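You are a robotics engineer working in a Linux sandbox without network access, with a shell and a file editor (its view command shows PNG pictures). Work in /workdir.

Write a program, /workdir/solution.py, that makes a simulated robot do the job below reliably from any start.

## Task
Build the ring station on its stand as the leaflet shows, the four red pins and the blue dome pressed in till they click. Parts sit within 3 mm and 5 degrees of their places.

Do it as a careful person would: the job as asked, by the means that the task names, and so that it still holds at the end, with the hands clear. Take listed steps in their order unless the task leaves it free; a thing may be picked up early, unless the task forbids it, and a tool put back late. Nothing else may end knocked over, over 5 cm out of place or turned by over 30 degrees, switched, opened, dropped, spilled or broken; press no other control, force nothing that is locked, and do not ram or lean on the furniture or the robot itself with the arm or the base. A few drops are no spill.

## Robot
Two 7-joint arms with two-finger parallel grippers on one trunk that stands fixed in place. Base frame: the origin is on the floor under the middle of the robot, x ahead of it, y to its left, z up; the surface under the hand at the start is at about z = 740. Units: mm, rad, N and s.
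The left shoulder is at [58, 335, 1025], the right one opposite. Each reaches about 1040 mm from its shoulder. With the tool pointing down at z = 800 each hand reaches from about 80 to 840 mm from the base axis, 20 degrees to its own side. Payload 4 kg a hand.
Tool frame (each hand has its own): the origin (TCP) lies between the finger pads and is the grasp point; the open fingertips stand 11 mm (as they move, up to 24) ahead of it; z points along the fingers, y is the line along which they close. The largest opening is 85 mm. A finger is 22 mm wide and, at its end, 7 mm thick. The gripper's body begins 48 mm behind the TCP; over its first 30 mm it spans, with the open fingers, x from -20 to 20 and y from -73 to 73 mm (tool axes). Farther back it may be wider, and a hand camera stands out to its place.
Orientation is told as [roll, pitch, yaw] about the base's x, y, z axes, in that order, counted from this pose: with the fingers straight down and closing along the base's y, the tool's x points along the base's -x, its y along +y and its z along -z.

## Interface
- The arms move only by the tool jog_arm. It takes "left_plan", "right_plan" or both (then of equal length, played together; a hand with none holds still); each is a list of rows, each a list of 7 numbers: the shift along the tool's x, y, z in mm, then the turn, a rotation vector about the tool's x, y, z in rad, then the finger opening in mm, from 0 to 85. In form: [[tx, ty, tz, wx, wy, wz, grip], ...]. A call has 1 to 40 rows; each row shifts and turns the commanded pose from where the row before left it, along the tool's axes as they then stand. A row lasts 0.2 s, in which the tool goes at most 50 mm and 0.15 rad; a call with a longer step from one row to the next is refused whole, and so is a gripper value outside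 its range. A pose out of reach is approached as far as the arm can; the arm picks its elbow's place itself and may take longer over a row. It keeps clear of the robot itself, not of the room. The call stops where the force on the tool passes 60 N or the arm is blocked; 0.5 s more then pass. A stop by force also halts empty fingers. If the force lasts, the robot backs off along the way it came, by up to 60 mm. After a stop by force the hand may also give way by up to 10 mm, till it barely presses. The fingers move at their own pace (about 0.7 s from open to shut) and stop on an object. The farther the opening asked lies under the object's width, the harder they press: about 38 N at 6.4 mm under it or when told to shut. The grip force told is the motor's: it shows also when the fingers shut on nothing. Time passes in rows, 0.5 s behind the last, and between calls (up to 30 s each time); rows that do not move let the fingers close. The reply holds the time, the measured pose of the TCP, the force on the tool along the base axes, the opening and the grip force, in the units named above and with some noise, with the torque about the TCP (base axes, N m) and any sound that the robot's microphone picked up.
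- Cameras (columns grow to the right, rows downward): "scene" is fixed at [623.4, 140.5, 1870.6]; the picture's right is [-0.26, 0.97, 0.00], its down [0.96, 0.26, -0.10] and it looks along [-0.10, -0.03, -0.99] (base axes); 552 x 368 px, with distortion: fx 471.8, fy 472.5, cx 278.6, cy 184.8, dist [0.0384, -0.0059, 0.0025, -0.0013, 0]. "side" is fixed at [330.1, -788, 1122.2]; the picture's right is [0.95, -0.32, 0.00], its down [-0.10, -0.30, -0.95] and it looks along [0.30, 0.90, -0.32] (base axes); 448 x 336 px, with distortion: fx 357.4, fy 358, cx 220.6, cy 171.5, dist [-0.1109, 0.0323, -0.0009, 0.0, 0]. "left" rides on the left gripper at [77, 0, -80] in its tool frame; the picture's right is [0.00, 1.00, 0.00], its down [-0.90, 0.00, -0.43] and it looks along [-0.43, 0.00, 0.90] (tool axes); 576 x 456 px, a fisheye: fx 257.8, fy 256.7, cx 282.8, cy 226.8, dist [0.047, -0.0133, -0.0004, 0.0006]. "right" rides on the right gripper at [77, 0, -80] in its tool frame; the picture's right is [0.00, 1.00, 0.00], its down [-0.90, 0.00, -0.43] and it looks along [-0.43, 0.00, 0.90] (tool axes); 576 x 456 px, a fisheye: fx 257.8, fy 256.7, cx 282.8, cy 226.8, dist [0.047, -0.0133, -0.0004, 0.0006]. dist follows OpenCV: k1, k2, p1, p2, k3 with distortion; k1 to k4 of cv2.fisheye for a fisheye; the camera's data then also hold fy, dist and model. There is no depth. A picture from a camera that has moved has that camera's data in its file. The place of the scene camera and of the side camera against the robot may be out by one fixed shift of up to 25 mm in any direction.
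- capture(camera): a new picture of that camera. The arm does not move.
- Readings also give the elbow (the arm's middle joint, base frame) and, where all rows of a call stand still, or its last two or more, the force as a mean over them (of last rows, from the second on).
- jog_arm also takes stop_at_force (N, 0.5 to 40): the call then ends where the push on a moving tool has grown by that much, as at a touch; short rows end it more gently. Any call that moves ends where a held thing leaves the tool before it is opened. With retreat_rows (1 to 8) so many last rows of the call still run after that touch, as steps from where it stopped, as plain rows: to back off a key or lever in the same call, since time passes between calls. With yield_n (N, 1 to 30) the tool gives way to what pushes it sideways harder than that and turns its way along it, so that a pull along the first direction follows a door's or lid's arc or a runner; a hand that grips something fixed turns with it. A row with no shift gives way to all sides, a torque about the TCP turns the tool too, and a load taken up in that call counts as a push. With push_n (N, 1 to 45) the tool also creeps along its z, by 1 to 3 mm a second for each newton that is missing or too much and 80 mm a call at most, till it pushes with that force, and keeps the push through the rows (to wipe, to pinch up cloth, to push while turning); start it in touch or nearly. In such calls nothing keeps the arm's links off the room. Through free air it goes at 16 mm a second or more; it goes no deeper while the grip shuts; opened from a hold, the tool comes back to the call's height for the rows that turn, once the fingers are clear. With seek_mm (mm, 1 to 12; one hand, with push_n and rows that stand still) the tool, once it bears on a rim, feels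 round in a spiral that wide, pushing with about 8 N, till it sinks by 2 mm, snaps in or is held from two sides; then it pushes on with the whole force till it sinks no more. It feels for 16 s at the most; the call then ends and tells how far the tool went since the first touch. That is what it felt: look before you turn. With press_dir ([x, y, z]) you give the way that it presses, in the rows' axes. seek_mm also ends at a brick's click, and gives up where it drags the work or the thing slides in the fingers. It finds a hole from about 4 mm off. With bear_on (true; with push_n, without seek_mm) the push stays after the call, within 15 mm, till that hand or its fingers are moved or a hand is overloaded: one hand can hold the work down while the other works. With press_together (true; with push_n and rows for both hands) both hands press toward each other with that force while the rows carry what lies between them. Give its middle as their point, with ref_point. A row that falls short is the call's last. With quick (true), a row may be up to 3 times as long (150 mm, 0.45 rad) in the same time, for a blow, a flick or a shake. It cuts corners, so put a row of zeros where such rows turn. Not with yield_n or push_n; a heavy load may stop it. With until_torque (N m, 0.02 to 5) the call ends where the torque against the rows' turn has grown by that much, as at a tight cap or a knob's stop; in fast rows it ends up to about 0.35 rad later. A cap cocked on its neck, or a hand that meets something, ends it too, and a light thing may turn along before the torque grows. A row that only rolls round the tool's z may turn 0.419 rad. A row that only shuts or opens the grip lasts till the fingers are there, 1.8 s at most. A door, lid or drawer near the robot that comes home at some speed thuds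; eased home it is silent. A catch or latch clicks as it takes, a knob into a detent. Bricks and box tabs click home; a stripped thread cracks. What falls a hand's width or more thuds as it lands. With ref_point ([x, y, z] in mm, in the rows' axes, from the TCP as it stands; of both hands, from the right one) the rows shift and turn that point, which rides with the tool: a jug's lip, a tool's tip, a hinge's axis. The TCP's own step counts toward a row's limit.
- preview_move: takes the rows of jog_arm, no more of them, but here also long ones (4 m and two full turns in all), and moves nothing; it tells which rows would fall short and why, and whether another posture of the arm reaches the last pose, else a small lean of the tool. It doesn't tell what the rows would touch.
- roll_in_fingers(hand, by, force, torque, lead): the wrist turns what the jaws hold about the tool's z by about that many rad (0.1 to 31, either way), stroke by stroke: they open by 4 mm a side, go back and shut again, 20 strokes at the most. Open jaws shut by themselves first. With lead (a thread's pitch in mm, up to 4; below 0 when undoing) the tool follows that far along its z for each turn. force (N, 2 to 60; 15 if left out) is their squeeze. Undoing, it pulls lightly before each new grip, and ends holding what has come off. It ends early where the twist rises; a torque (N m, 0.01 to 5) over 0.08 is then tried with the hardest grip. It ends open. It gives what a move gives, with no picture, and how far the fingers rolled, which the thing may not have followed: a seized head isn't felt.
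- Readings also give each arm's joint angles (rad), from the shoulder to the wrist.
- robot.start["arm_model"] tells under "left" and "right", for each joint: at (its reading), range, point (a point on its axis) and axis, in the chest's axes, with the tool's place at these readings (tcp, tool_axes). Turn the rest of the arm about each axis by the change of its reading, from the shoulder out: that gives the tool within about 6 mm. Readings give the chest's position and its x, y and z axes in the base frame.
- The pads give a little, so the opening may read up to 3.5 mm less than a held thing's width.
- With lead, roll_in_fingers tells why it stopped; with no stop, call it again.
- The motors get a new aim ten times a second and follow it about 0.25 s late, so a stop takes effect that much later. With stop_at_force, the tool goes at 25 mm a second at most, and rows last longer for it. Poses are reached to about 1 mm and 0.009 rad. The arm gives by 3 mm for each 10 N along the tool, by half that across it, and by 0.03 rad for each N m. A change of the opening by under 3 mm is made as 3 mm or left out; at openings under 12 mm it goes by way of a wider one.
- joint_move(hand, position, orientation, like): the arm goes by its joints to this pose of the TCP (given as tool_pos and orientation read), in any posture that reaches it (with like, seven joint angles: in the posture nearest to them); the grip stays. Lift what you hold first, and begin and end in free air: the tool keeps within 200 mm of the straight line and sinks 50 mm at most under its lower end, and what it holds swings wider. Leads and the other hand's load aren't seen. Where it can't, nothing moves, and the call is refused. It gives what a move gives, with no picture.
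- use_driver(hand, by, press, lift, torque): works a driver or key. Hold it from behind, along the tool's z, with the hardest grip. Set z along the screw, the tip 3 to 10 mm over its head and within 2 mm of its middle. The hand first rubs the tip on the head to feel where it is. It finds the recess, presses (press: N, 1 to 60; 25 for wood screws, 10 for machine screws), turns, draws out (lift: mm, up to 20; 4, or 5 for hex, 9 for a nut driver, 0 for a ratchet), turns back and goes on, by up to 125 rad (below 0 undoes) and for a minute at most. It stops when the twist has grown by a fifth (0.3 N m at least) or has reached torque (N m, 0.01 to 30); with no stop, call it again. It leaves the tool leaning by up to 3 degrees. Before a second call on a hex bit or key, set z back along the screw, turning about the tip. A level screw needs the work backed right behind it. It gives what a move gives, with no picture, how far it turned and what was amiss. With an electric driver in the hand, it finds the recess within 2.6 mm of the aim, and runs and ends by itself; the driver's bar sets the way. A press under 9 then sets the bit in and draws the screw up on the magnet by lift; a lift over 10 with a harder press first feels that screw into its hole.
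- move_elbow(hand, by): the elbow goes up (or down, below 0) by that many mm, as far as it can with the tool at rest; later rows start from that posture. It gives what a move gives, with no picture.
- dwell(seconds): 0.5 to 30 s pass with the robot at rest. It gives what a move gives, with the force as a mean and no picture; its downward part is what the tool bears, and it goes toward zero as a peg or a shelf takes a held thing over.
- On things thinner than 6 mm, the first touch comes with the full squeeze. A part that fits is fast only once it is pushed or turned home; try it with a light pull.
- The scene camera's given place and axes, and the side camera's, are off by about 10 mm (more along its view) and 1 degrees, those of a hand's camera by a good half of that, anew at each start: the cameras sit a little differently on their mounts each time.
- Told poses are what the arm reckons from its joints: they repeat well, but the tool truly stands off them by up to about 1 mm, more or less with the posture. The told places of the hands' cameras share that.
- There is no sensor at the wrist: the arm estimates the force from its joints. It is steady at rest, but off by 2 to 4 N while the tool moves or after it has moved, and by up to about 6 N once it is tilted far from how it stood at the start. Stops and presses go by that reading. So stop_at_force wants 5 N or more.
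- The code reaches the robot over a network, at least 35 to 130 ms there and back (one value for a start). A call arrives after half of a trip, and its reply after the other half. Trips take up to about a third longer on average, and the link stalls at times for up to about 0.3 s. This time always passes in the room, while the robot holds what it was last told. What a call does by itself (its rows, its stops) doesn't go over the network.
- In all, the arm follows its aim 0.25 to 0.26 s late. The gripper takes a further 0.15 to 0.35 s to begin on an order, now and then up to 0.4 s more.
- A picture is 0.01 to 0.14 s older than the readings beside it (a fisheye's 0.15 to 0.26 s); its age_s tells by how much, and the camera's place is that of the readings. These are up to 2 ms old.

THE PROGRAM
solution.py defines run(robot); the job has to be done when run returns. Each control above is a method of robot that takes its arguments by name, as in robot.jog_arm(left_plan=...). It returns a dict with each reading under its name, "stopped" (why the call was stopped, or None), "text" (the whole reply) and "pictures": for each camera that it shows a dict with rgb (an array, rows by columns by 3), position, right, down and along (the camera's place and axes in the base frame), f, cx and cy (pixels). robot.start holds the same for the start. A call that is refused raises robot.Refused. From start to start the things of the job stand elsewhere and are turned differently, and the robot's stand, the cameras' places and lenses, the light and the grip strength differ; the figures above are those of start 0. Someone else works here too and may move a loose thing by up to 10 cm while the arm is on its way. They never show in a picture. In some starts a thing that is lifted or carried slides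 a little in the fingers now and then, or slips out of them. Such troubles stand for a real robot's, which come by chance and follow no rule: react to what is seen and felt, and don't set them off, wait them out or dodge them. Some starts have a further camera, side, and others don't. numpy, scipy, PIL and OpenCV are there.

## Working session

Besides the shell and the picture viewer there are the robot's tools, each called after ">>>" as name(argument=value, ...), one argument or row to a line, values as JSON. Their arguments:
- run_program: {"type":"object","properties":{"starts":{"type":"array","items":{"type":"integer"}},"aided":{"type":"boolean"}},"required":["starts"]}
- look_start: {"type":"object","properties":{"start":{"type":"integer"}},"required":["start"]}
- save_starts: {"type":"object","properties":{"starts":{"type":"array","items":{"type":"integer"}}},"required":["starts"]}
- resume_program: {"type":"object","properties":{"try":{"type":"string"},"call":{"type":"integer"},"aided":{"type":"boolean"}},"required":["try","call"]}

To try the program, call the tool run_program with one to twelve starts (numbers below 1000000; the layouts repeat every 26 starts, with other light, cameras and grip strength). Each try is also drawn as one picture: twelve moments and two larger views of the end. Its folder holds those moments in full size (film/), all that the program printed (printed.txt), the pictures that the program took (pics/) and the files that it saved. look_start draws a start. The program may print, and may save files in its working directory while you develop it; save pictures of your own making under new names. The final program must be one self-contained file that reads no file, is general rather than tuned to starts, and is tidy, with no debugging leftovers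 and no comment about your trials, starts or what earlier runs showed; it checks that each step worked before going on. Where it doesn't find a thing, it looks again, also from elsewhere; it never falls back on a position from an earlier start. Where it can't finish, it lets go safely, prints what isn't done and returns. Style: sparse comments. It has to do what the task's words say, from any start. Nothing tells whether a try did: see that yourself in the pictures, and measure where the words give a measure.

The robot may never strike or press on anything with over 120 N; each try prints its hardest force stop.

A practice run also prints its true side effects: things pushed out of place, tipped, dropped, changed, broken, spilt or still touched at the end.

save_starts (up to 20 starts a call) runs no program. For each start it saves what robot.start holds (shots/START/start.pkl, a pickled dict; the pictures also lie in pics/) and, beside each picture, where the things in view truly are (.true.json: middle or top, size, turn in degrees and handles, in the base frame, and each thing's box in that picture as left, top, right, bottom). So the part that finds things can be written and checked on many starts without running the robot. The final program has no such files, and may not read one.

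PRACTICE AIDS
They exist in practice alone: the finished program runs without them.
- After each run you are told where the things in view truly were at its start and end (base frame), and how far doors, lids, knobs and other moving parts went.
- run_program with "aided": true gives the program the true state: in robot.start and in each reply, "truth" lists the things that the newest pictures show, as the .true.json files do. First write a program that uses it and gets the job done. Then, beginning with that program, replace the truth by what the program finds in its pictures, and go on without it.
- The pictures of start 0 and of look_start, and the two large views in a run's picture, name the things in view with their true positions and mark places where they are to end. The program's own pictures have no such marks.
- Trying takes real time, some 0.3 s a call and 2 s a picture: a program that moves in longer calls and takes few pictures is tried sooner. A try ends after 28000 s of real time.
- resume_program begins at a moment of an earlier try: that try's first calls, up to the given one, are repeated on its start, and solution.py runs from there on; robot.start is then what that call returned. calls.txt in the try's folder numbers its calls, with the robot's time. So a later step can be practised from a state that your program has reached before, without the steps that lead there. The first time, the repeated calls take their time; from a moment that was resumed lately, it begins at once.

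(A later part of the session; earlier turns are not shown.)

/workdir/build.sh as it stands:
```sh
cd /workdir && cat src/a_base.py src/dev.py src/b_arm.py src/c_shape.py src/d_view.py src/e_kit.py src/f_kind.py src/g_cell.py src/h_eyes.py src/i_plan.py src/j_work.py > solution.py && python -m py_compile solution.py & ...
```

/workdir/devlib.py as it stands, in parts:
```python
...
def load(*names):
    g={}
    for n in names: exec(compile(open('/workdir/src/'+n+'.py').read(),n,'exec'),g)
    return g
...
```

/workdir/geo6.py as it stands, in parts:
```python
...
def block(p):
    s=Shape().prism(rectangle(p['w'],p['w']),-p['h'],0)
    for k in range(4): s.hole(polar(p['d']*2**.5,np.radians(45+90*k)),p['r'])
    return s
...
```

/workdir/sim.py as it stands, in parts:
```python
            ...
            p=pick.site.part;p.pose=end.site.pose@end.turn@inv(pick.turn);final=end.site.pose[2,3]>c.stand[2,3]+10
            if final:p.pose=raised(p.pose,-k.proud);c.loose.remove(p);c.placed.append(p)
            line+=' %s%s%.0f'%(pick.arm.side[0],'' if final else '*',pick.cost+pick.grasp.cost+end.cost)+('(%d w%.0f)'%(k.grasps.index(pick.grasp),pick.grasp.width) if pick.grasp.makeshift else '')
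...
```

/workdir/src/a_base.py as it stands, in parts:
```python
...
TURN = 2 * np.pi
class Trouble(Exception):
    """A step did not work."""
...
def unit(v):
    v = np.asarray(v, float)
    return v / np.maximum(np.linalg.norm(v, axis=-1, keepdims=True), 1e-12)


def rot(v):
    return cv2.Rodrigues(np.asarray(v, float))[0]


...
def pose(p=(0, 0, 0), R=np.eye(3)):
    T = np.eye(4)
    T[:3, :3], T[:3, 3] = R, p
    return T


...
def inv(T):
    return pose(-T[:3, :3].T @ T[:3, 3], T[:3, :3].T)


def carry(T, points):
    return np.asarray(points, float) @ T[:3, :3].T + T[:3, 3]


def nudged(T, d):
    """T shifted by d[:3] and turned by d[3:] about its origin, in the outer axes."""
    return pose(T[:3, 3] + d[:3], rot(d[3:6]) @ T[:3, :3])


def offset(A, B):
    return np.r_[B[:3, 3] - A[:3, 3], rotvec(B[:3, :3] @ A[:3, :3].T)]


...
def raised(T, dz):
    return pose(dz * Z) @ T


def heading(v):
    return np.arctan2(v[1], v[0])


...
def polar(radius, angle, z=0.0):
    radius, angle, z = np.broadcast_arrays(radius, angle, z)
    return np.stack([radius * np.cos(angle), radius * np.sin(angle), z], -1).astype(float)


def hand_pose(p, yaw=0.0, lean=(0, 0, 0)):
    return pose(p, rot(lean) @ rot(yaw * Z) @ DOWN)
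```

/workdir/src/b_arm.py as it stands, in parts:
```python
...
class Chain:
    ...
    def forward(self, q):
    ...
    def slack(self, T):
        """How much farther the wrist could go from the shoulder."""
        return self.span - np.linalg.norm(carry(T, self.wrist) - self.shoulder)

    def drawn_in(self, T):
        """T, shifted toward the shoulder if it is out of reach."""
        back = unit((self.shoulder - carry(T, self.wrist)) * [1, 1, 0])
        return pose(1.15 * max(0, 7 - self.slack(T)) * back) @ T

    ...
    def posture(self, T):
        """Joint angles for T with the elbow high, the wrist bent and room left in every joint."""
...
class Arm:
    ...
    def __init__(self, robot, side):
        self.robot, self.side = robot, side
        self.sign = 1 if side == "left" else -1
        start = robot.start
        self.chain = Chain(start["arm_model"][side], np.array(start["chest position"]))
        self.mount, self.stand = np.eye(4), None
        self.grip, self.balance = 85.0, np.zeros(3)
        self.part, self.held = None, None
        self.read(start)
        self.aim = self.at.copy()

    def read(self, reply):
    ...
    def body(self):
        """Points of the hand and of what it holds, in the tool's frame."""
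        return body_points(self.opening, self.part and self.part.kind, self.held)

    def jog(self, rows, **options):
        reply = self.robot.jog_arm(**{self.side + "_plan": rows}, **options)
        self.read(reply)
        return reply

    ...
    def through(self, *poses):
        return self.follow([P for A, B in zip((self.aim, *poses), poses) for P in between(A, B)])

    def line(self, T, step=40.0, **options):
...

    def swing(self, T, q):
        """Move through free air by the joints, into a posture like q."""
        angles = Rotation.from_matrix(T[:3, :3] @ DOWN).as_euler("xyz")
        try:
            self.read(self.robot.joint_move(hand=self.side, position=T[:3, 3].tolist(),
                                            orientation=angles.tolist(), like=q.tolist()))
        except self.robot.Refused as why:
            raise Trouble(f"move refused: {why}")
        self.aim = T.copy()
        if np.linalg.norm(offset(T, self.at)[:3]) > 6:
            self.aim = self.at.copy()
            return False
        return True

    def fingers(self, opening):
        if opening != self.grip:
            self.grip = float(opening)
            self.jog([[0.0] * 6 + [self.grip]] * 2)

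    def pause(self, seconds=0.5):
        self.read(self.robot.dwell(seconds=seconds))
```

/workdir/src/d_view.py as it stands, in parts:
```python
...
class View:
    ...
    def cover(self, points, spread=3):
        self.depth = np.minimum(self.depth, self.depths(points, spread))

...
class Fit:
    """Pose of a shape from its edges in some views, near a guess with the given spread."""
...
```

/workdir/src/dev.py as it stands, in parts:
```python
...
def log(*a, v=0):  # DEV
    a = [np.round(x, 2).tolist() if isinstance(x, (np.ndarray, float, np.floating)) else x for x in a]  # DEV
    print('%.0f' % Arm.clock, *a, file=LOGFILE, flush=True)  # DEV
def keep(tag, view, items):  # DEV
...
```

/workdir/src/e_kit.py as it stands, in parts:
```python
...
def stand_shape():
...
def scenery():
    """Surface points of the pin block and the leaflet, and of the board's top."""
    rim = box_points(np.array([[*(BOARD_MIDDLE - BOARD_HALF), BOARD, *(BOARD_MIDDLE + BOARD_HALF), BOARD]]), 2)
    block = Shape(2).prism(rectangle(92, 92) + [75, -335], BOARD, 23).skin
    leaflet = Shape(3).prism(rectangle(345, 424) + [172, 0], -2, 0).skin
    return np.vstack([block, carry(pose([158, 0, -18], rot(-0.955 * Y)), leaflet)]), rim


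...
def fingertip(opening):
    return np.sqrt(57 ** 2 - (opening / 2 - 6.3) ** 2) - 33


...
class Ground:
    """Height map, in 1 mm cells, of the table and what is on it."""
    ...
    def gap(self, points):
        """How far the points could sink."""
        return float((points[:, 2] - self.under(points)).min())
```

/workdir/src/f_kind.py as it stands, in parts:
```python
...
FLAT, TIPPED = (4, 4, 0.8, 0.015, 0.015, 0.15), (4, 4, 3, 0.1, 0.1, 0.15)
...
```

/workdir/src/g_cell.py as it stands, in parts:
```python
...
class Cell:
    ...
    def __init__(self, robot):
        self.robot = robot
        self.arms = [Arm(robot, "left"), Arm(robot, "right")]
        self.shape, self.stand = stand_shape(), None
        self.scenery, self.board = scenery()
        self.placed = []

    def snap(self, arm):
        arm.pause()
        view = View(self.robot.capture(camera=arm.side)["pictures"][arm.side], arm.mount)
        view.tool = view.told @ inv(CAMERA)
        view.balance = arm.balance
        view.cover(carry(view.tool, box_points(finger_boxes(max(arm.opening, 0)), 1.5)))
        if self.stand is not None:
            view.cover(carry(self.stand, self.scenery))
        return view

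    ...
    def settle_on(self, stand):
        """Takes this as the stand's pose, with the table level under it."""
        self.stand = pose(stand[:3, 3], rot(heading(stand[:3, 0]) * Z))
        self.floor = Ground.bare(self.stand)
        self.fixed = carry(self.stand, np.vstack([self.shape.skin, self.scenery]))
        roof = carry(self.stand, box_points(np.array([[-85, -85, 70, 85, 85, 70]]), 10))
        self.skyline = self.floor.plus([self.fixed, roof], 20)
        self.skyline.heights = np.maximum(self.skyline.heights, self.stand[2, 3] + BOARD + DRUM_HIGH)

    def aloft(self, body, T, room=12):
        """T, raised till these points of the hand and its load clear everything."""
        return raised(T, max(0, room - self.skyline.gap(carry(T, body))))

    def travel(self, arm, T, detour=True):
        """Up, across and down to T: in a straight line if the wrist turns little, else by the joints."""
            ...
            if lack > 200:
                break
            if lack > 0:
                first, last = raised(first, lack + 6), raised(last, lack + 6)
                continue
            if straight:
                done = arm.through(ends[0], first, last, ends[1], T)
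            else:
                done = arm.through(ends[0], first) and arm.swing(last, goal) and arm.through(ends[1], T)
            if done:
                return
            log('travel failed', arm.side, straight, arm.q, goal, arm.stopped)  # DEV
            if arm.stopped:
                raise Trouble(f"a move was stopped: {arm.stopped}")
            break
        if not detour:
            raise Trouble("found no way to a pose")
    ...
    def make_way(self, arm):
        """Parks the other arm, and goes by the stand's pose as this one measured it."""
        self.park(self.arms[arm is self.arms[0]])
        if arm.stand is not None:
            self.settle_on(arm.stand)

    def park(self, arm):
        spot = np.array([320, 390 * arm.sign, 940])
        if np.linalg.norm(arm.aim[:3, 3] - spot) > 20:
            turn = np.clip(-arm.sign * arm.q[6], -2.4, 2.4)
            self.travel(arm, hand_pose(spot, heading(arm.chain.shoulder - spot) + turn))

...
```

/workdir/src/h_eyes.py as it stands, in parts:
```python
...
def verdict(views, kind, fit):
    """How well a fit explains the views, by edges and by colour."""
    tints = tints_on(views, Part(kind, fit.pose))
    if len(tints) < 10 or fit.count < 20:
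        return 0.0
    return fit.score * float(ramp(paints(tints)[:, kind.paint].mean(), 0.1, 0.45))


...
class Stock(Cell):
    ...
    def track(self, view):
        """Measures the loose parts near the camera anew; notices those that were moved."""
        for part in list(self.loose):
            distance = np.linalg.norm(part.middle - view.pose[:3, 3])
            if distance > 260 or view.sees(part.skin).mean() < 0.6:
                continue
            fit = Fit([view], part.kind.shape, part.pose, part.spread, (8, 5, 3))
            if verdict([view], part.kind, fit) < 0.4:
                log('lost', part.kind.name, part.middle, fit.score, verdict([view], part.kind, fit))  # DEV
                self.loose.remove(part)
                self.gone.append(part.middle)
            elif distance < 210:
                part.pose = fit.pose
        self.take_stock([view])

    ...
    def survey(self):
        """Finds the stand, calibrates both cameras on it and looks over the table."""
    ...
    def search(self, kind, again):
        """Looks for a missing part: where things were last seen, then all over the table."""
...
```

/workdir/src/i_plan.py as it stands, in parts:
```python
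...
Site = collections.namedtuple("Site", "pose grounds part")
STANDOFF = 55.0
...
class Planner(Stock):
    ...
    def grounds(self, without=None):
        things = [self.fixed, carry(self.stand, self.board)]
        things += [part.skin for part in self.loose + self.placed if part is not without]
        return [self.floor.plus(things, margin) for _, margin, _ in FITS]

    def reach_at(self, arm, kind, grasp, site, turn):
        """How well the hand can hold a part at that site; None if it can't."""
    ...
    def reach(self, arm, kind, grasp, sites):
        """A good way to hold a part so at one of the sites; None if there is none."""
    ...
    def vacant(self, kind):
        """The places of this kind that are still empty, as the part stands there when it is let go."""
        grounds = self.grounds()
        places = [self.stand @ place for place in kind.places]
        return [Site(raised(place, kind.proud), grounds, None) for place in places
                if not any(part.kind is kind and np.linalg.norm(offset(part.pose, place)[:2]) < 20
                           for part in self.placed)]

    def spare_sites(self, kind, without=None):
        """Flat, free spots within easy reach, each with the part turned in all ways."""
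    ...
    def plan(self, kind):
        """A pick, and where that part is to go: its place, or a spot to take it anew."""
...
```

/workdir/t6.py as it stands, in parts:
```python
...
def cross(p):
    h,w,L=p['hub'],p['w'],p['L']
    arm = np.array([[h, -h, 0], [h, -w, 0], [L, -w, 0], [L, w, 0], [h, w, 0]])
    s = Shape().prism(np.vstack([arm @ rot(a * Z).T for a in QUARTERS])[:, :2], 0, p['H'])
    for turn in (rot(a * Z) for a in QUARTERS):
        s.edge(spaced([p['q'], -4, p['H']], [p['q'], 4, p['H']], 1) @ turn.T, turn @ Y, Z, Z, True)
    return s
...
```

View /workdir/v/a.png

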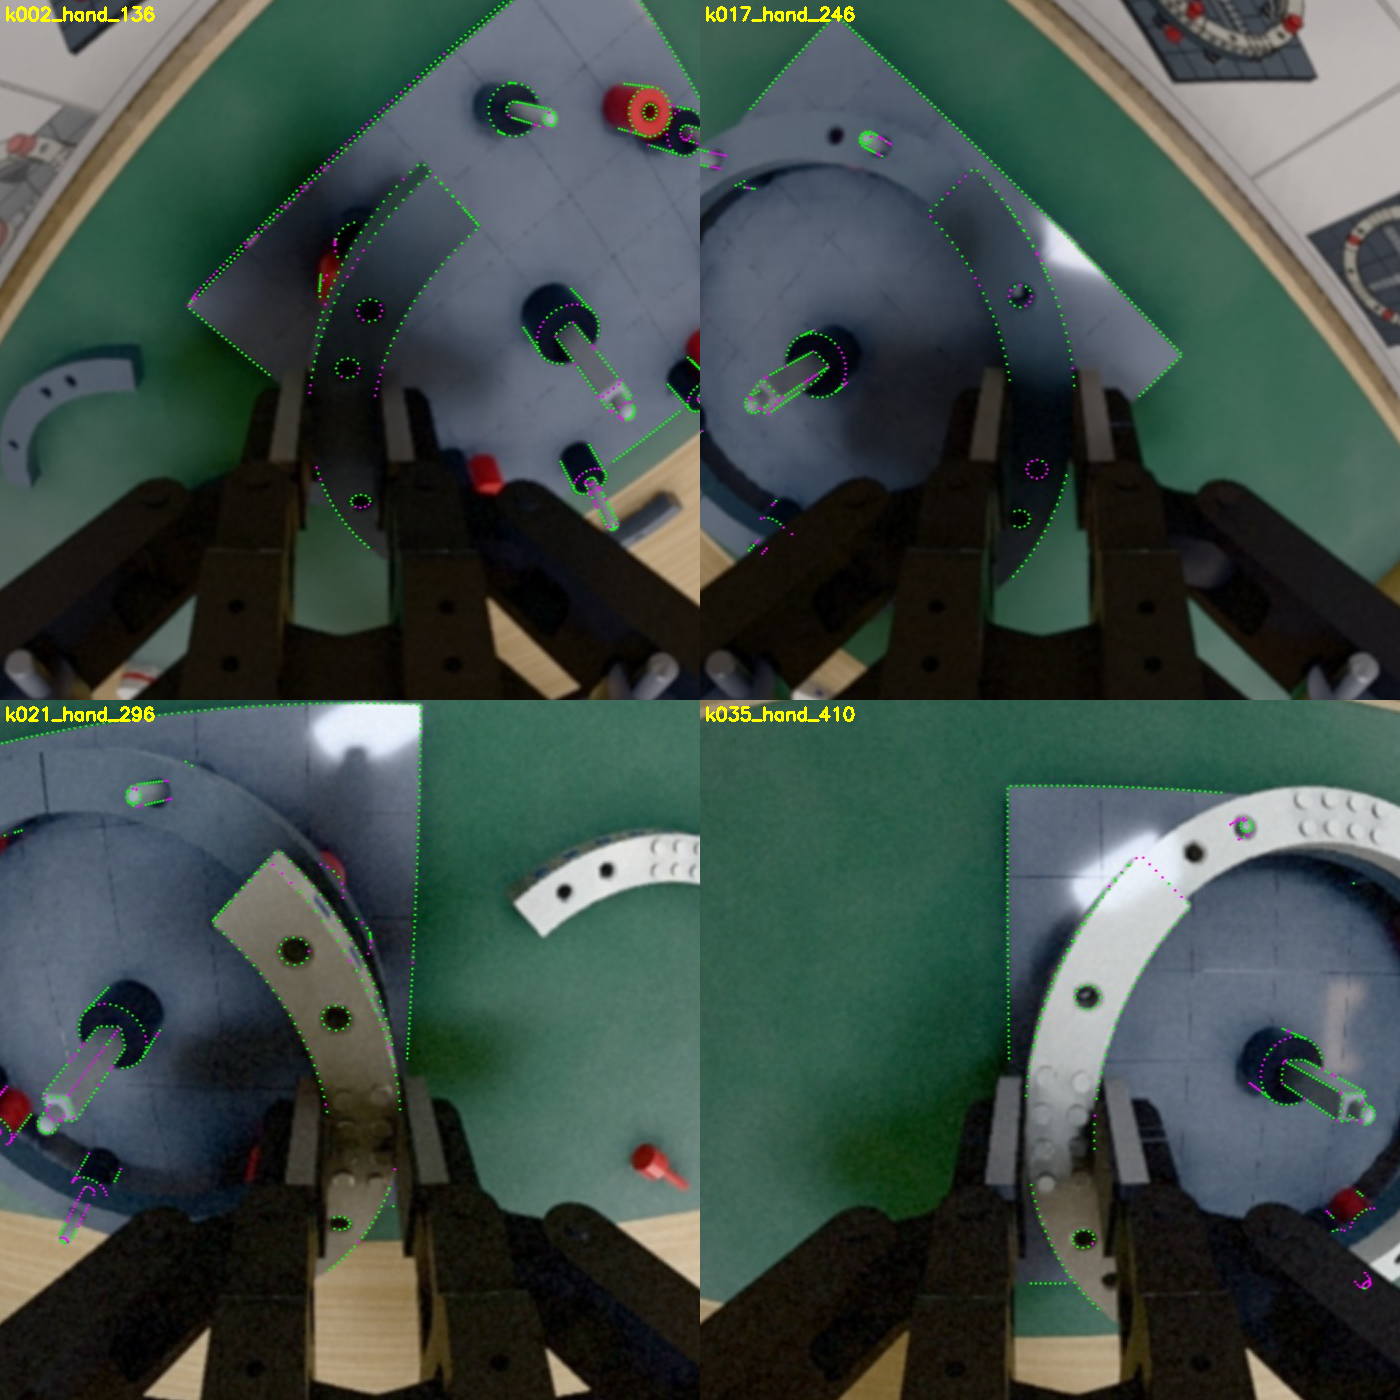

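```bash
cd /workdir && cat > sub.py <<'EOF'
def sub(f,a,b,n=1):
    f='/workdir/src/'+f+'.py';s=open(f).read();assert s.count(a)==n,(f,a,s.count(a));open(f,'w').write(s.replace(a,b))
def show(f): print(open('/workdir/src/'+f+'.py').read())
EOF
python - <<'EOF'
from sub import sub
# bench frame (fixed) and stand (may slide)
sub('g_cell','''        self.shape, self.stand = stand_shape(), None
        self.scenery, self.board = scenery()
        self.placed = []
''','''        self.shape, self.bench, self.slid = stand_shape(), None, np.eye(4)
        self.scenery, self.board = scenery()
        self.placed = []

    @property
    def stand(self):
        """The stand is loose: `bench` is its first pose, `slid` how it has moved since."""
        return self.bench @ self.slid

    @property
    def fixed(self):
        return np.vstack([carry(self.stand, self.shape.skin), carry(self.bench, self.scenery)])

    def built(self, without=None):
        """Surface points of each part on the stand."""
        return [carry(self.stand, part.skin) for part in self.placed if part is not without]
''')
sub('g_cell','''        if self.stand is not None:
            view.cover(carry(self.stand, self.scenery))''','''        if self.bench is not None:
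            view.cover(carry(self.bench, self.scenery))''')
sub('g_cell','''        self.stand = pose(stand[:3, 3], rot(heading(stand[:3, 0]) * Z))
        self.floor = Ground.bare(self.stand)
        self.fixed = carry(self.stand, np.vstack([self.shape.skin, self.scenery]))
        roof = carry(self.stand, box''','''        self.bench = pose(stand[:3, 3], rot(heading(stand[:3, 0]) * Z))
        self.floor = Ground.bare(self.bench)
        roof = carry(self.bench, box''')
sub('g_cell','''                done = arm.through(ends[0], first) and arm.swing(last, goal) and arm.through(ends[1], T)''',
'''                done = arm.through(ends[0], first) and arm.swing(last, goal) and arm.through(ends[1], T)''')
sub('b_arm','''    def swing(self, T, q):
        """Move through free air by the joints, into a posture like q."""
''','''    def swing(self, T, q, splits=2):
        """Moves through free air by the joints, into a posture like q; in halves if that is refused."""
''')
sub('b_arm','''            raise Trouble(f"move refused: {why}")
        self.aim = T.copy()
        if np.linalg.norm(offset(T, self.at)[:3]) > 6:''','''            log('refused', splits, why, self.q, q)  # DEV
            middle = (self.q + q) / 2
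            return (splits > 0 and self.swing(self.chain.forward(middle)[0], middle, splits - 1)
                    and self.swing(T, q, splits - 1))
        self.aim = T.copy()
        if self.stopped or np.linalg.norm(offset(T, self.at)[:3]) > 6:''')
sub('b_arm','except self.robot.Refused as why:','except self.robot.Refused as why:')
sub('b_arm','self.part, self.held = None, None','self.part = self.grasp = self.gripped = self.held = None')
sub('i_plan','''        things = [self.fixed, carry(self.stand, self.board)]
        things += [part.skin for part in self.loose + self.placed if part is not without]''','''        things = [self.fixed, carry(self.bench, self.board), *self.built()]
        things += [part.skin for part in self.loose if part is not without]''')
sub('i_plan','''        places = [self.stand @ place for place in kind.places]
        return [Site(raised(place, kind.proud), grounds, None) for place in places
                if not any(part.kind is kind and np.linalg.norm(offset(part.pose, place)[:2]) < 20
                           for part in self.placed)]''','''        taken = [part.pose[:3, 3] for part in self.placed if part.kind is kind]
        return [Site(raised(self.stand @ place, kind.proud), grounds, None) for place in kind.places
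                if not any(np.allclose(place[:3, 3], at, atol=1) for at in taken)]''')
sub('h_eyes','''            fit = Fit([view], part.kind.shape, part.pose, part.spread, (8, 5, 3))''','''            guess = raised(part.pose, -self.floor.gap(part.skin) * (part.spread is FLAT))
            fit = Fit([view], part.kind.shape, guess, part.spread, (8, 5, 3))''')
EOF
sed -i 's/if final:p.pose=raised(p.pose,-k.proud);/if final:p.pose=inv(c.stand)@raised(p.pose,-k.proud);/' sim.py
cat > src/j_work.py <<'EOF'
# ---------------------------------------------------------------- handling

# How far a held part may be from where it was gripped, along and about the tool's axes.
GRIPPED, SLID = (1.5, 0.5, 1.0, 0.006, 0.03, 0.015), (6, 0.5, 5, 0.008, 0.25, 0.08)
PRESS = 32


def in_hand(view, kind, gripped):
    """Fit of a held part, and whether it has slid in the fingers."""
    axes, guess = view.tool[:3, :3], view.tool @ gripped
    pads = view.tool @ pose(16 * Z)
    moves = np.block([[axes, np.cross(axes.T, guess[:3, 3] - pads[:3, 3]).T], [np.zeros((3, 3)), axes]])
    tight, wide = (np.linalg.inv(moves @ np.diag(np.square(spread)) @ moves.T) for spread in (GRIPPED, SLID))
    fit = Fit([view], kind.shape, guess, tight, (6, 4, 3))
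    starts = [pads @ pose([x, 0, z], rot(pitch * Y)) @ inv(pads) @ guess
              for x, z, pitch in itertools.product((0, -5, 5), (0, 5), (0, -0.2, 0.2))]
    slid = max((Fit([view], kind.shape, guess, wide, (8, 5, 3), start) for start in starts), key=lambda fit: fit.score)
    log(' hand', fit.score, fit.count, offset(gripped, inv(view.tool) @ fit.pose) * [1, 1, 1, 100, 100, 100], 'slid', slid.score, offset(gripped, inv(view.tool) @ slid.pose) * [1, 1, 1, 100, 100, 100], v=2)  # DEV
    return (slid, True) if slid.score > fit.score + 0.07 else (fit, False)


class Builder(Planner):
    def feel(self, arm, T, force=8, step=1.5):
        """Goes slowly to T, but not against that force; returns by how much it fell short."""
        arm.line(T, step, stop_at_force=force)
        log(' feel', force, offset(arm.at, T)[:3], arm.force, bool(arm.stopped), 'click' in arm.text, v=2)  # DEV
        return np.linalg.norm(offset(arm.aim, T)[:3])

    def take(self, pick):
        arm, part, kind = pick.arm, pick.site.part, pick.site.part.kind
        self.make_way(arm)
        arm.fingers(pick.opening)
        self.travel(arm, pick.tool @ pose(-STANDOFF * Z))
        before = part.pose  # DEV
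        view = self.snap(arm)
        self.track(view)
        keep('pick', view, [(kind.shape, part.pose)])  # DEV
        pick = self.reach_at(arm, kind, pick.grasp, Site(part.pose, self.grounds(part), part), pick.turn)
        if part not in self.loose or not pick:
            raise Trouble(f"the {kind.name} does not lie as expected")
        arm.fingers(pick.opening)
        if not arm.line(pick.tool @ pose(-22 * Z)) or self.feel(arm, pick.tool, step=2) > 2:
            arm.line(pick.tool @ pose(-STANDOFF * Z))
            raise Trouble(f"the fingers met something at the {kind.name}")
        arm.fingers(0)
        log(' took', offset(before, part.pose)[:3], 'opening', arm.opening, arm.squeeze, arm.force, v=2)  # DEV
        grasp = pick.grasp
        if not (1 if grasp.makeshift else grasp.width - 4) < arm.opening < grasp.width + 2.5:
            self.let_go(arm, pick.opening)
            raise Trouble(f"the fingers did not get hold of the {kind.name}")
        self.loose.remove(part)
        astray = (inv(arm.at) @ part.pose @ pick.turn @ grasp.pose)[:3, 3]
        arm.part, arm.grasp = part, grasp
        arm.held = arm.gripped = pose(astray * [1, 0, 1]) @ inv(grasp.pose)

    def let_go(self, arm, opening):
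        arm.fingers(opening)
        arm.part = None
        arm.line(arm.chain.drawn_in(raised(arm.aim, 40)))

    def sight(self, arm):
        """Takes a picture and measures from it how the part sits in the hand."""
        view, kind = self.snap(arm), arm.part.kind
        fit, slid = in_hand(view, kind, arm.gripped)
        keep('hand', view, [(kind.shape, fit.pose)])  # DEV
        if arm.opening < 1 or verdict([view], kind, fit) < 0.25:
            raise Trouble(f"the {kind.name} is not in the hand as expected")
        arm.held = inv(view.tool) @ fit.pose
        if slid:
            arm.gripped = arm.held
        view.cover(carry(fit.pose, kind.shape.skin))
        return view

    def stand_in(self, view):
        """The stand's pose as this view shows it."""
        for skin in self.built():
            view.cover(skin)
        fits = []
        for shift in [0 * X, *polar(4, np.arange(6) * TURN / 6)]:
            if not fits or fits[0].score < 0.55:
                fits.append(Fit([view], self.shape, self.stand, (3, 3, 0.7, 0.003, 0.003, 0.02), (6, 4, 3),
                                pose(shift) @ self.stand))
        fit = max(fits, key=lambda fit: fit.score)
        moved = offset(self.stand, fit.pose)
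        log(' stand', fit.score, fit.count, moved * [1, 1, 1, 100, 100, 100], v=2)  # DEV
        keep(None, view, [(self.shape, fit.pose)])  # DEV
        if fit.score < 0.35:
            return self.stand
        self.slid = inv(self.bench) @ nudged(self.stand, moved * [1, 1, 0, 0, 0, 1])
        return fit.pose

    def line_up(self, arm, place, height):
        """Brings the held part over its place by sight; returns the aim at which it would be home."""
        for step in range(4):
            view = self.sight(arm)
            home = self.stand_in(view) @ place @ inv(arm.held)
            miss = offset(view.tool @ arm.held, home @ arm.held)
            home = nudged(arm.aim, offset(view.tool, home))
            log(' miss', miss * [1, 1, 1, 100, 100, 100], v=2)  # DEV
            near = step and np.linalg.norm(miss[:2]) < 0.8 and np.linalg.norm(miss[3:]) < 0.02
            if not arm.through(*(raised(home, height + above) for above in ((2.5,) if near else (10, 7, 4.5)))):
                raise Trouble(f"could not bring the {arm.part.kind.name} over its place")
            if near:
                break
        return home

    def wiggle(self, arm, radius):
        """Presses down lightly while the hand goes round in a small spiral."""
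        share = np.linspace(0, 1, 22)
        steps = np.diff(polar(radius * np.minimum(1.4 * share, 6 - 6 * share).clip(0, 1), 2.5 * TURN * share), axis=0)
        axes = arm.aim[:3, :3]
        arm.jog([[*(step @ axes), 0, 0, 0, arm.grip] for step in steps], push_n=10, press_dir=(-Z @ axes).tolist())
        log(' wiggle', offset(arm.aim, arm.at)[:3], arm.force, arm.stopped)  # DEV
        arm.aim = raised(arm.aim, arm.at[2, 3] - arm.aim[2, 3])

    def install(self, end):
        arm, part, kind = end.arm, end.arm.part, end.arm.part.kind
        place = min(kind.places, key=lambda place: np.linalg.norm(offset(self.stand @ place, end.site.pose)[:2]))
        place = place @ end.turn
        self.travel(arm, raised(self.stand @ place @ inv(arm.held), kind.entry + 14))
        for attempt in range(3):
            home = self.line_up(arm, place, kind.entry)
            goal = raised(home, kind.proud - 1)
            if self.feel(arm, goal, 12) > 3.5:
                self.wiggle(arm, 0.8 + 0.6 * attempt)
            if arm.aim[2, 3] < goal[2, 3] + 3.5:
                break
            arm.line(raised(home, kind.entry + 10), 5)
        else:
            raise Trouble(f"the {kind.name} did not go onto its place")
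        self.let_go(arm, end.opening)
        part.pose = place
        self.placed.append(part)
        self.inspect(arm, part)
        if kind.clicks:
            self.press(arm, part)
            self.inspect(arm, part)

    def inspect(self, arm, part):
        view = self.snap(arm)
        keep('placed', view, [])  # DEV
        bare = view.depth
        seat = self.stand_in(view) @ part.pose
        view.depth = bare
        for skin in self.built(part):
            view.cover(skin)
        fit = Fit([view], part.kind.shape, seat, (0.5, 0.5, 5, 0.03, 0.03, 0.02), (10, 6, 3))
        keep(None, view, [(part.kind.shape, fit.pose)])  # DEV
        log(' placed', fit.score, verdict([view], part.kind, fit), offset(seat, fit.pose) * [1, 1, 1, 100, 100, 100], v=1)  # DEV

    def press(self, arm, part):
        """Presses on the part's top with the shut fingertips."""
        top = carry(self.stand, [*part.pose[:2, 3], part.skin[:, 2].max()])
        away = unit((top - arm.chain.shoulder) * [1, 1, 0])
        for lean in (0, 0.15, 0.3, 0.45):
            T = hand_pose(top, heading(-away), lean * np.cross(away, Z)) @ pose([10 * (lean > 0), 0, -fingertip(0)])
            if arm.chain.posture(raised(T, 30)) is not None and arm.chain.slack(T) > 20:
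                break
        arm.fingers(0)
        self.travel(arm, raised(T, part.kind.proud + 8))
        self.feel(arm, raised(T, -PRESS * 0.3 - 6), PRESS, 1.2)
        log(' press', lean, offset(T, arm.at)[:3], arm.force, [l for l in arm.text.splitlines() if 'click' in l], v=1)  # DEV
        arm.line(raised(T, 30))

    def set_down(self, end, unsure):
        """Lays the held part on a spare spot; `unsure` if its place in the hand is not known."""
        arm, part = end.arm, end.arm.part
        lying = end.site.pose @ end.turn
        self.travel(arm, raised(lying @ inv(arm.held), 25))
        if not unsure:
            self.sight(arm)
            arm.line(raised(lying @ inv(arm.held), 10))
        self.feel(arm, raised(lying @ inv(arm.held), -0.5))
        self.let_go(arm, end.opening + 4)
        if unsure:
            self.gone.append(lying[:3, 3])
        else:
            part.pose, part.spread = lying, FLAT
            self.loose.append(part)
        view = self.snap(arm)
        self.track(view)
        keep('down', view, [(part.kind.shape, self.loose[-1].pose)])  # DEV

    def recover(self):
        """After a mishap: lifts the hands clear and frees them."""
        for arm in self.arms:
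            arm.pause()
            if arm.part and arm.opening < 1:
                arm.part = None
                self.gone.append(arm.at[:3, 3] * [1, 1, 0] + self.bench[2, 3] * Z)
            arm.line(arm.chain.drawn_in(self.aloft(arm.body(), arm.aim)), 15)
            if arm.part:
                end = self.reach(arm, arm.part.kind, arm.grasp, sum(self.spare_sites(arm.part.kind), []))
                if not end:
                    raise Trouble(f"found no spot to lay the {arm.part.kind.name} down")
                self.set_down(end, True)

    def add(self, kind, again):
        """One move toward having all parts of this kind in place."""
        if not any(part.kind is kind for part in self.loose):
            self.search(kind, again)
        pick, end = self.plan(kind)
        self.take(pick)
        if end.site.pose[2, 3] > self.bench[2, 3] + 10:
            self.install(end)
        else:
            self.set_down(end, pick.grasp.makeshift)

    def build(self):
        self.survey()
        for kind in self.kinds:
            mishaps, shaken = 0, False
            while self.vacant(kind):
                try:
                    if shaken:
                        self.recover()
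                    shaken = False
                    self.add(kind, mishaps)
                except Trouble as why:
                    log('TROUBLE', why)  # DEV
                    mishaps, shaken = mishaps + 1, True
                    if mishaps > 4:
                        raise
        for arm in self.arms:
            self.park(arm)


def run(robot):
    try:
        Builder(robot).build()
    except Trouble as why:
        print("not done:", why)
EOF
sh build.sh; python sim.py 1
```

```text
1443 solution.py
1 5s bea l0 r0 l1 r3 | bea l0 r0 r1 r5 | pin r1 r1 r1 r1 | cro l1 | dru l0 | dom r0
```

>>> run_program(
  starts=[1,6,13],
)

```text
start 1: the program ran to its end; ended at 941 s after 547 calls; force stops 0; side effects: none; picture: runs/014_start1/film.png
truly, at the start (base frame, mm): grey curved beam middle [499.0, 20.0, 753.0], turned 179.0 degrees; white curved beam middle [508.0, -260.0, 754.0], turned 164.0 degrees; grey curved beam middle [508.0, 124.0, 751.0], turned 73.0 degrees; white curved beam middle [485.0, -120.0, 747.0], turned -110.0 degrees; grey curved beam middle [682.0, 348.0, 755.0], turned 87.0 degrees; white curved beam middle [763.0, -521.0, 747.0], turned -176.0 degrees; grey curved beam middle [756.0, 185.0, 755.0], turned -179.0 degrees; white curved beam middle [889.0, -345.0, 747.0], turned 88.0 degrees; spoke cross middle [805.0, 337.0, 756.0], turned -111.0 degrees; striped drum middle [630.0, 158.0, 762.0], turned -120.0 degrees; red pin middle [640.0, -366.0, 756.0], turned -53.0 degrees; red pin middle [536.0, -354.0, 756.0], turned -17.0 degrees; red pin middle [578.0, -386.0, 756.0], turned -17.0 degrees; red pin middle [586.0, -464.0, 753.0], turned -57.0 degrees; blue dome middle [645.0, -320.0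, 760.0], turned -76.0 degrees; ring stand middle [673.0, -50.0, 788.0], turned -90.0 degrees
truly, at the end (base frame, mm): grey curved beam middle [625.0, -1.0, 787.0], turned 45.0 degrees; white curved beam middle [674.0, -120.0, 801.0], turned 180.0 degrees; grey curved beam middle [723.0, -100.0, 787.0], turned -135.0 degrees; white curved beam middle [605.0, -50.0, 801.0], turned 90.0 degrees; grey curved beam middle [724.0, -2.0, 787.0], turned -45.0 degrees; white curved beam middle [743.0, -51.0, 801.0], turned -90.0 degrees; grey curved beam middle [625.0, -99.0, 787.0], turned 135.0 degrees; white curved beam middle [674.0, 19.0, 801.0], turned 0.0 degrees; spoke cross middle [805.0, 337.0, 756.0], turned -111.0 degrees; striped drum middle [630.0, 158.0, 762.0], turned -120.0 degrees; red pin middle [629.0, -263.0, 772.0], turned 10.0 degrees; red pin middle [719.0, -117.0, 796.0], turned -149.0 degrees; red pin middle [741.0, -6.0, 796.0], turned 148.0 degrees; red pin middle [608.0, -95.0, 796.0], turned 118.0 degrees; blue dome middle [645.0, -320.0, 760.0], turned -76.0 degrees; ring stand middle [674.0, -50.0, 788.0], turned -90.0 degrees
not done: found no way to take the red pin

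start 6: the program ran to its end; ended at 1103 s after 674 calls; force stops 0; side effects: none; picture: runs/014_start6/film.png
truly, at the start (base frame, mm): grey curved beam middle [486.0, 311.0, 755.0], turned -2.0 degrees; white curved beam middle [608.0, -365.0, 756.0], turned 85.0 degrees; grey curved beam middle [456.0, 113.0, 751.0], turned 64.0 degrees; white curved beam middle [414.0, -116.0, 747.0], turned -111.0 degrees; grey curved beam middle [635.0, 225.0, 755.0], turned -103.0 degrees; white curved beam middle [667.0, -143.0, 756.0], turned -89.0 degrees; grey curved beam middle [731.0, 243.0, 755.0], turned -93.0 degrees; white curved beam middle [851.0, -241.0, 747.0], turned -178.0 degrees; spoke cross middle [699.0, 505.0, 753.0], turned -149.0 degrees; striped drum middle [543.0, 464.0, 762.0], turned 93.0 degrees; red pin middle [670.0, -361.0, 756.0], turned 41.0 degrees; red pin middle [825.0, -411.0, 747.0], turned -35.0 degrees; red pin middle [530.0, -187.0, 756.0], turned -156.0 degrees; red pin middle [744.0, -376.0, 756.0], turned -104.0 degrees; blue dome middle [540.0, -279.0, 760.0], turned -110.0 degrees; ring stand middle [623.0, 50.0, 788.0], turned -90.0 degrees
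truly, at the end (base frame, mm): grey curved beam middle [673.0, 99.0, 787.0], turned -45.0 degrees; white curved beam middle [554.0, 49.0, 801.0], turned 90.0 degrees; grey curved beam middle [673.0, 0.0, 787.0], turned -135.0 degrees; white curved beam middle [624.0, -20.0, 801.0], turned -180.0 degrees; grey curved beam middle [575.0, 0.0, 787.0], turned 135.0 degrees; white curved beam middle [623.0, 119.0, 801.0], turned 0.0 degrees; grey curved beam middle [575.0, 98.0, 787.0], turned 45.0 degrees; white curved beam middle [693.0, 50.0, 801.0], turned -90.0 degrees; spoke cross middle [624.0, 49.0, 788.0], turned -180.0 degrees; striped drum middle [451.0, -44.0, 760.0], turned 28.0 degrees; red pin middle [557.0, 5.0, 796.0], turned 148.0 degrees; red pin middle [690.0, 94.0, 810.0], turned -64.0 degrees; red pin middle [579.0, 116.0, 796.0], turned 49.0 degrees; red pin middle [669.0, -17.0, 796.0], turned 4.0 degrees; blue dome middle [540.0, -279.0, 760.0], turned -110.0 degrees; project board middle [628.0, 50.0, 762.0], turned -90.0 degrees
not done: found no way to take the drum

start 13: the program ran to its end; ended at 368 s after 227 calls; force stops 0; side effects: none; picture: runs/014_start13/film.png
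truly, at the start (base frame, mm): grey curved beam middle [561.0, 233.0, 755.0], turned 101.0 degrees; white curved beam middle [469.0, -26.0, 753.0], turned 91.0 degrees; grey curved beam middle [397.0, 213.0, 746.0], turned -154.0 degrees; white curved beam middle [674.0, -150.0, 756.0], turned 43.0 degrees; grey curved beam middle [398.0, 369.0, 746.0], turned 139.0 degrees; white curved beam middle [814.0, -282.0, 753.0], turned 174.0 degrees; grey curved beam middle [789.0, 311.0, 754.0], turned -11.0 degrees; white curved beam middle [598.0, -298.0, 756.0], turned -53.0 degrees; spoke cross middle [676.0, 526.0, 752.0], turned -162.0 degrees; striped drum middle [663.0, 348.0, 762.0], turned 58.0 degrees; red pin middle [497.0, -110.0, 756.0], turned -42.0 degrees; red pin middle [486.0, -326.0, 756.0], turned -47.0 degrees; red pin middle [519.0, -362.0, 756.0], turned -98.0 degrees; red pin middle [676.0, -365.0, 756.0], turned 98.0 degrees; blue dome middle [613.0, -440.0, 751.0], turned 153.0 degrees; project board middle [628.0, 50.0, 762.0], turned -90.0 degrees
truly, at the end (base frame, mm): grey curved beam middle [576.0, 49.0, 768.0], turned 101.0 degrees; white curved beam middle [469.0, -26.0, 753.0], turned 90.0 degrees; grey curved beam middle [574.0, 99.0, 787.0], turned 45.0 degrees; white curved beam middle [674.0, -150.0, 756.0], turned 43.0 degrees; grey curved beam middle [574.0, 1.0, 787.0], turned 135.0 degrees; white curved beam middle [814.0, -282.0, 753.0], turned 174.0 degrees; grey curved beam middle [672.0, 99.0, 787.0], turned -45.0 degrees; white curved beam middle [598.0, -298.0, 756.0], turned -53.0 degrees; spoke cross middle [676.0, 526.0, 752.0], turned -162.0 degrees; striped drum middle [663.0, 348.0, 762.0], turned 58.0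 degrees; red pin middle [497.0, -110.0, 756.0], turned -42.0 degrees; red pin middle [486.0, -326.0, 756.0], turned -47.0 degrees; red pin middle [519.0, -362.0, 756.0], turned -98.0 degrees; red pin middle [676.0, -365.0, 756.0], turned 98.0 degrees; blue dome middle [613.0, -440.0, 751.0], turned 153.0 degrees; ring stand middle [623.0, 50.0, 788.0], turned -90.0 degrees
not done: found no way to take the grey beam
```

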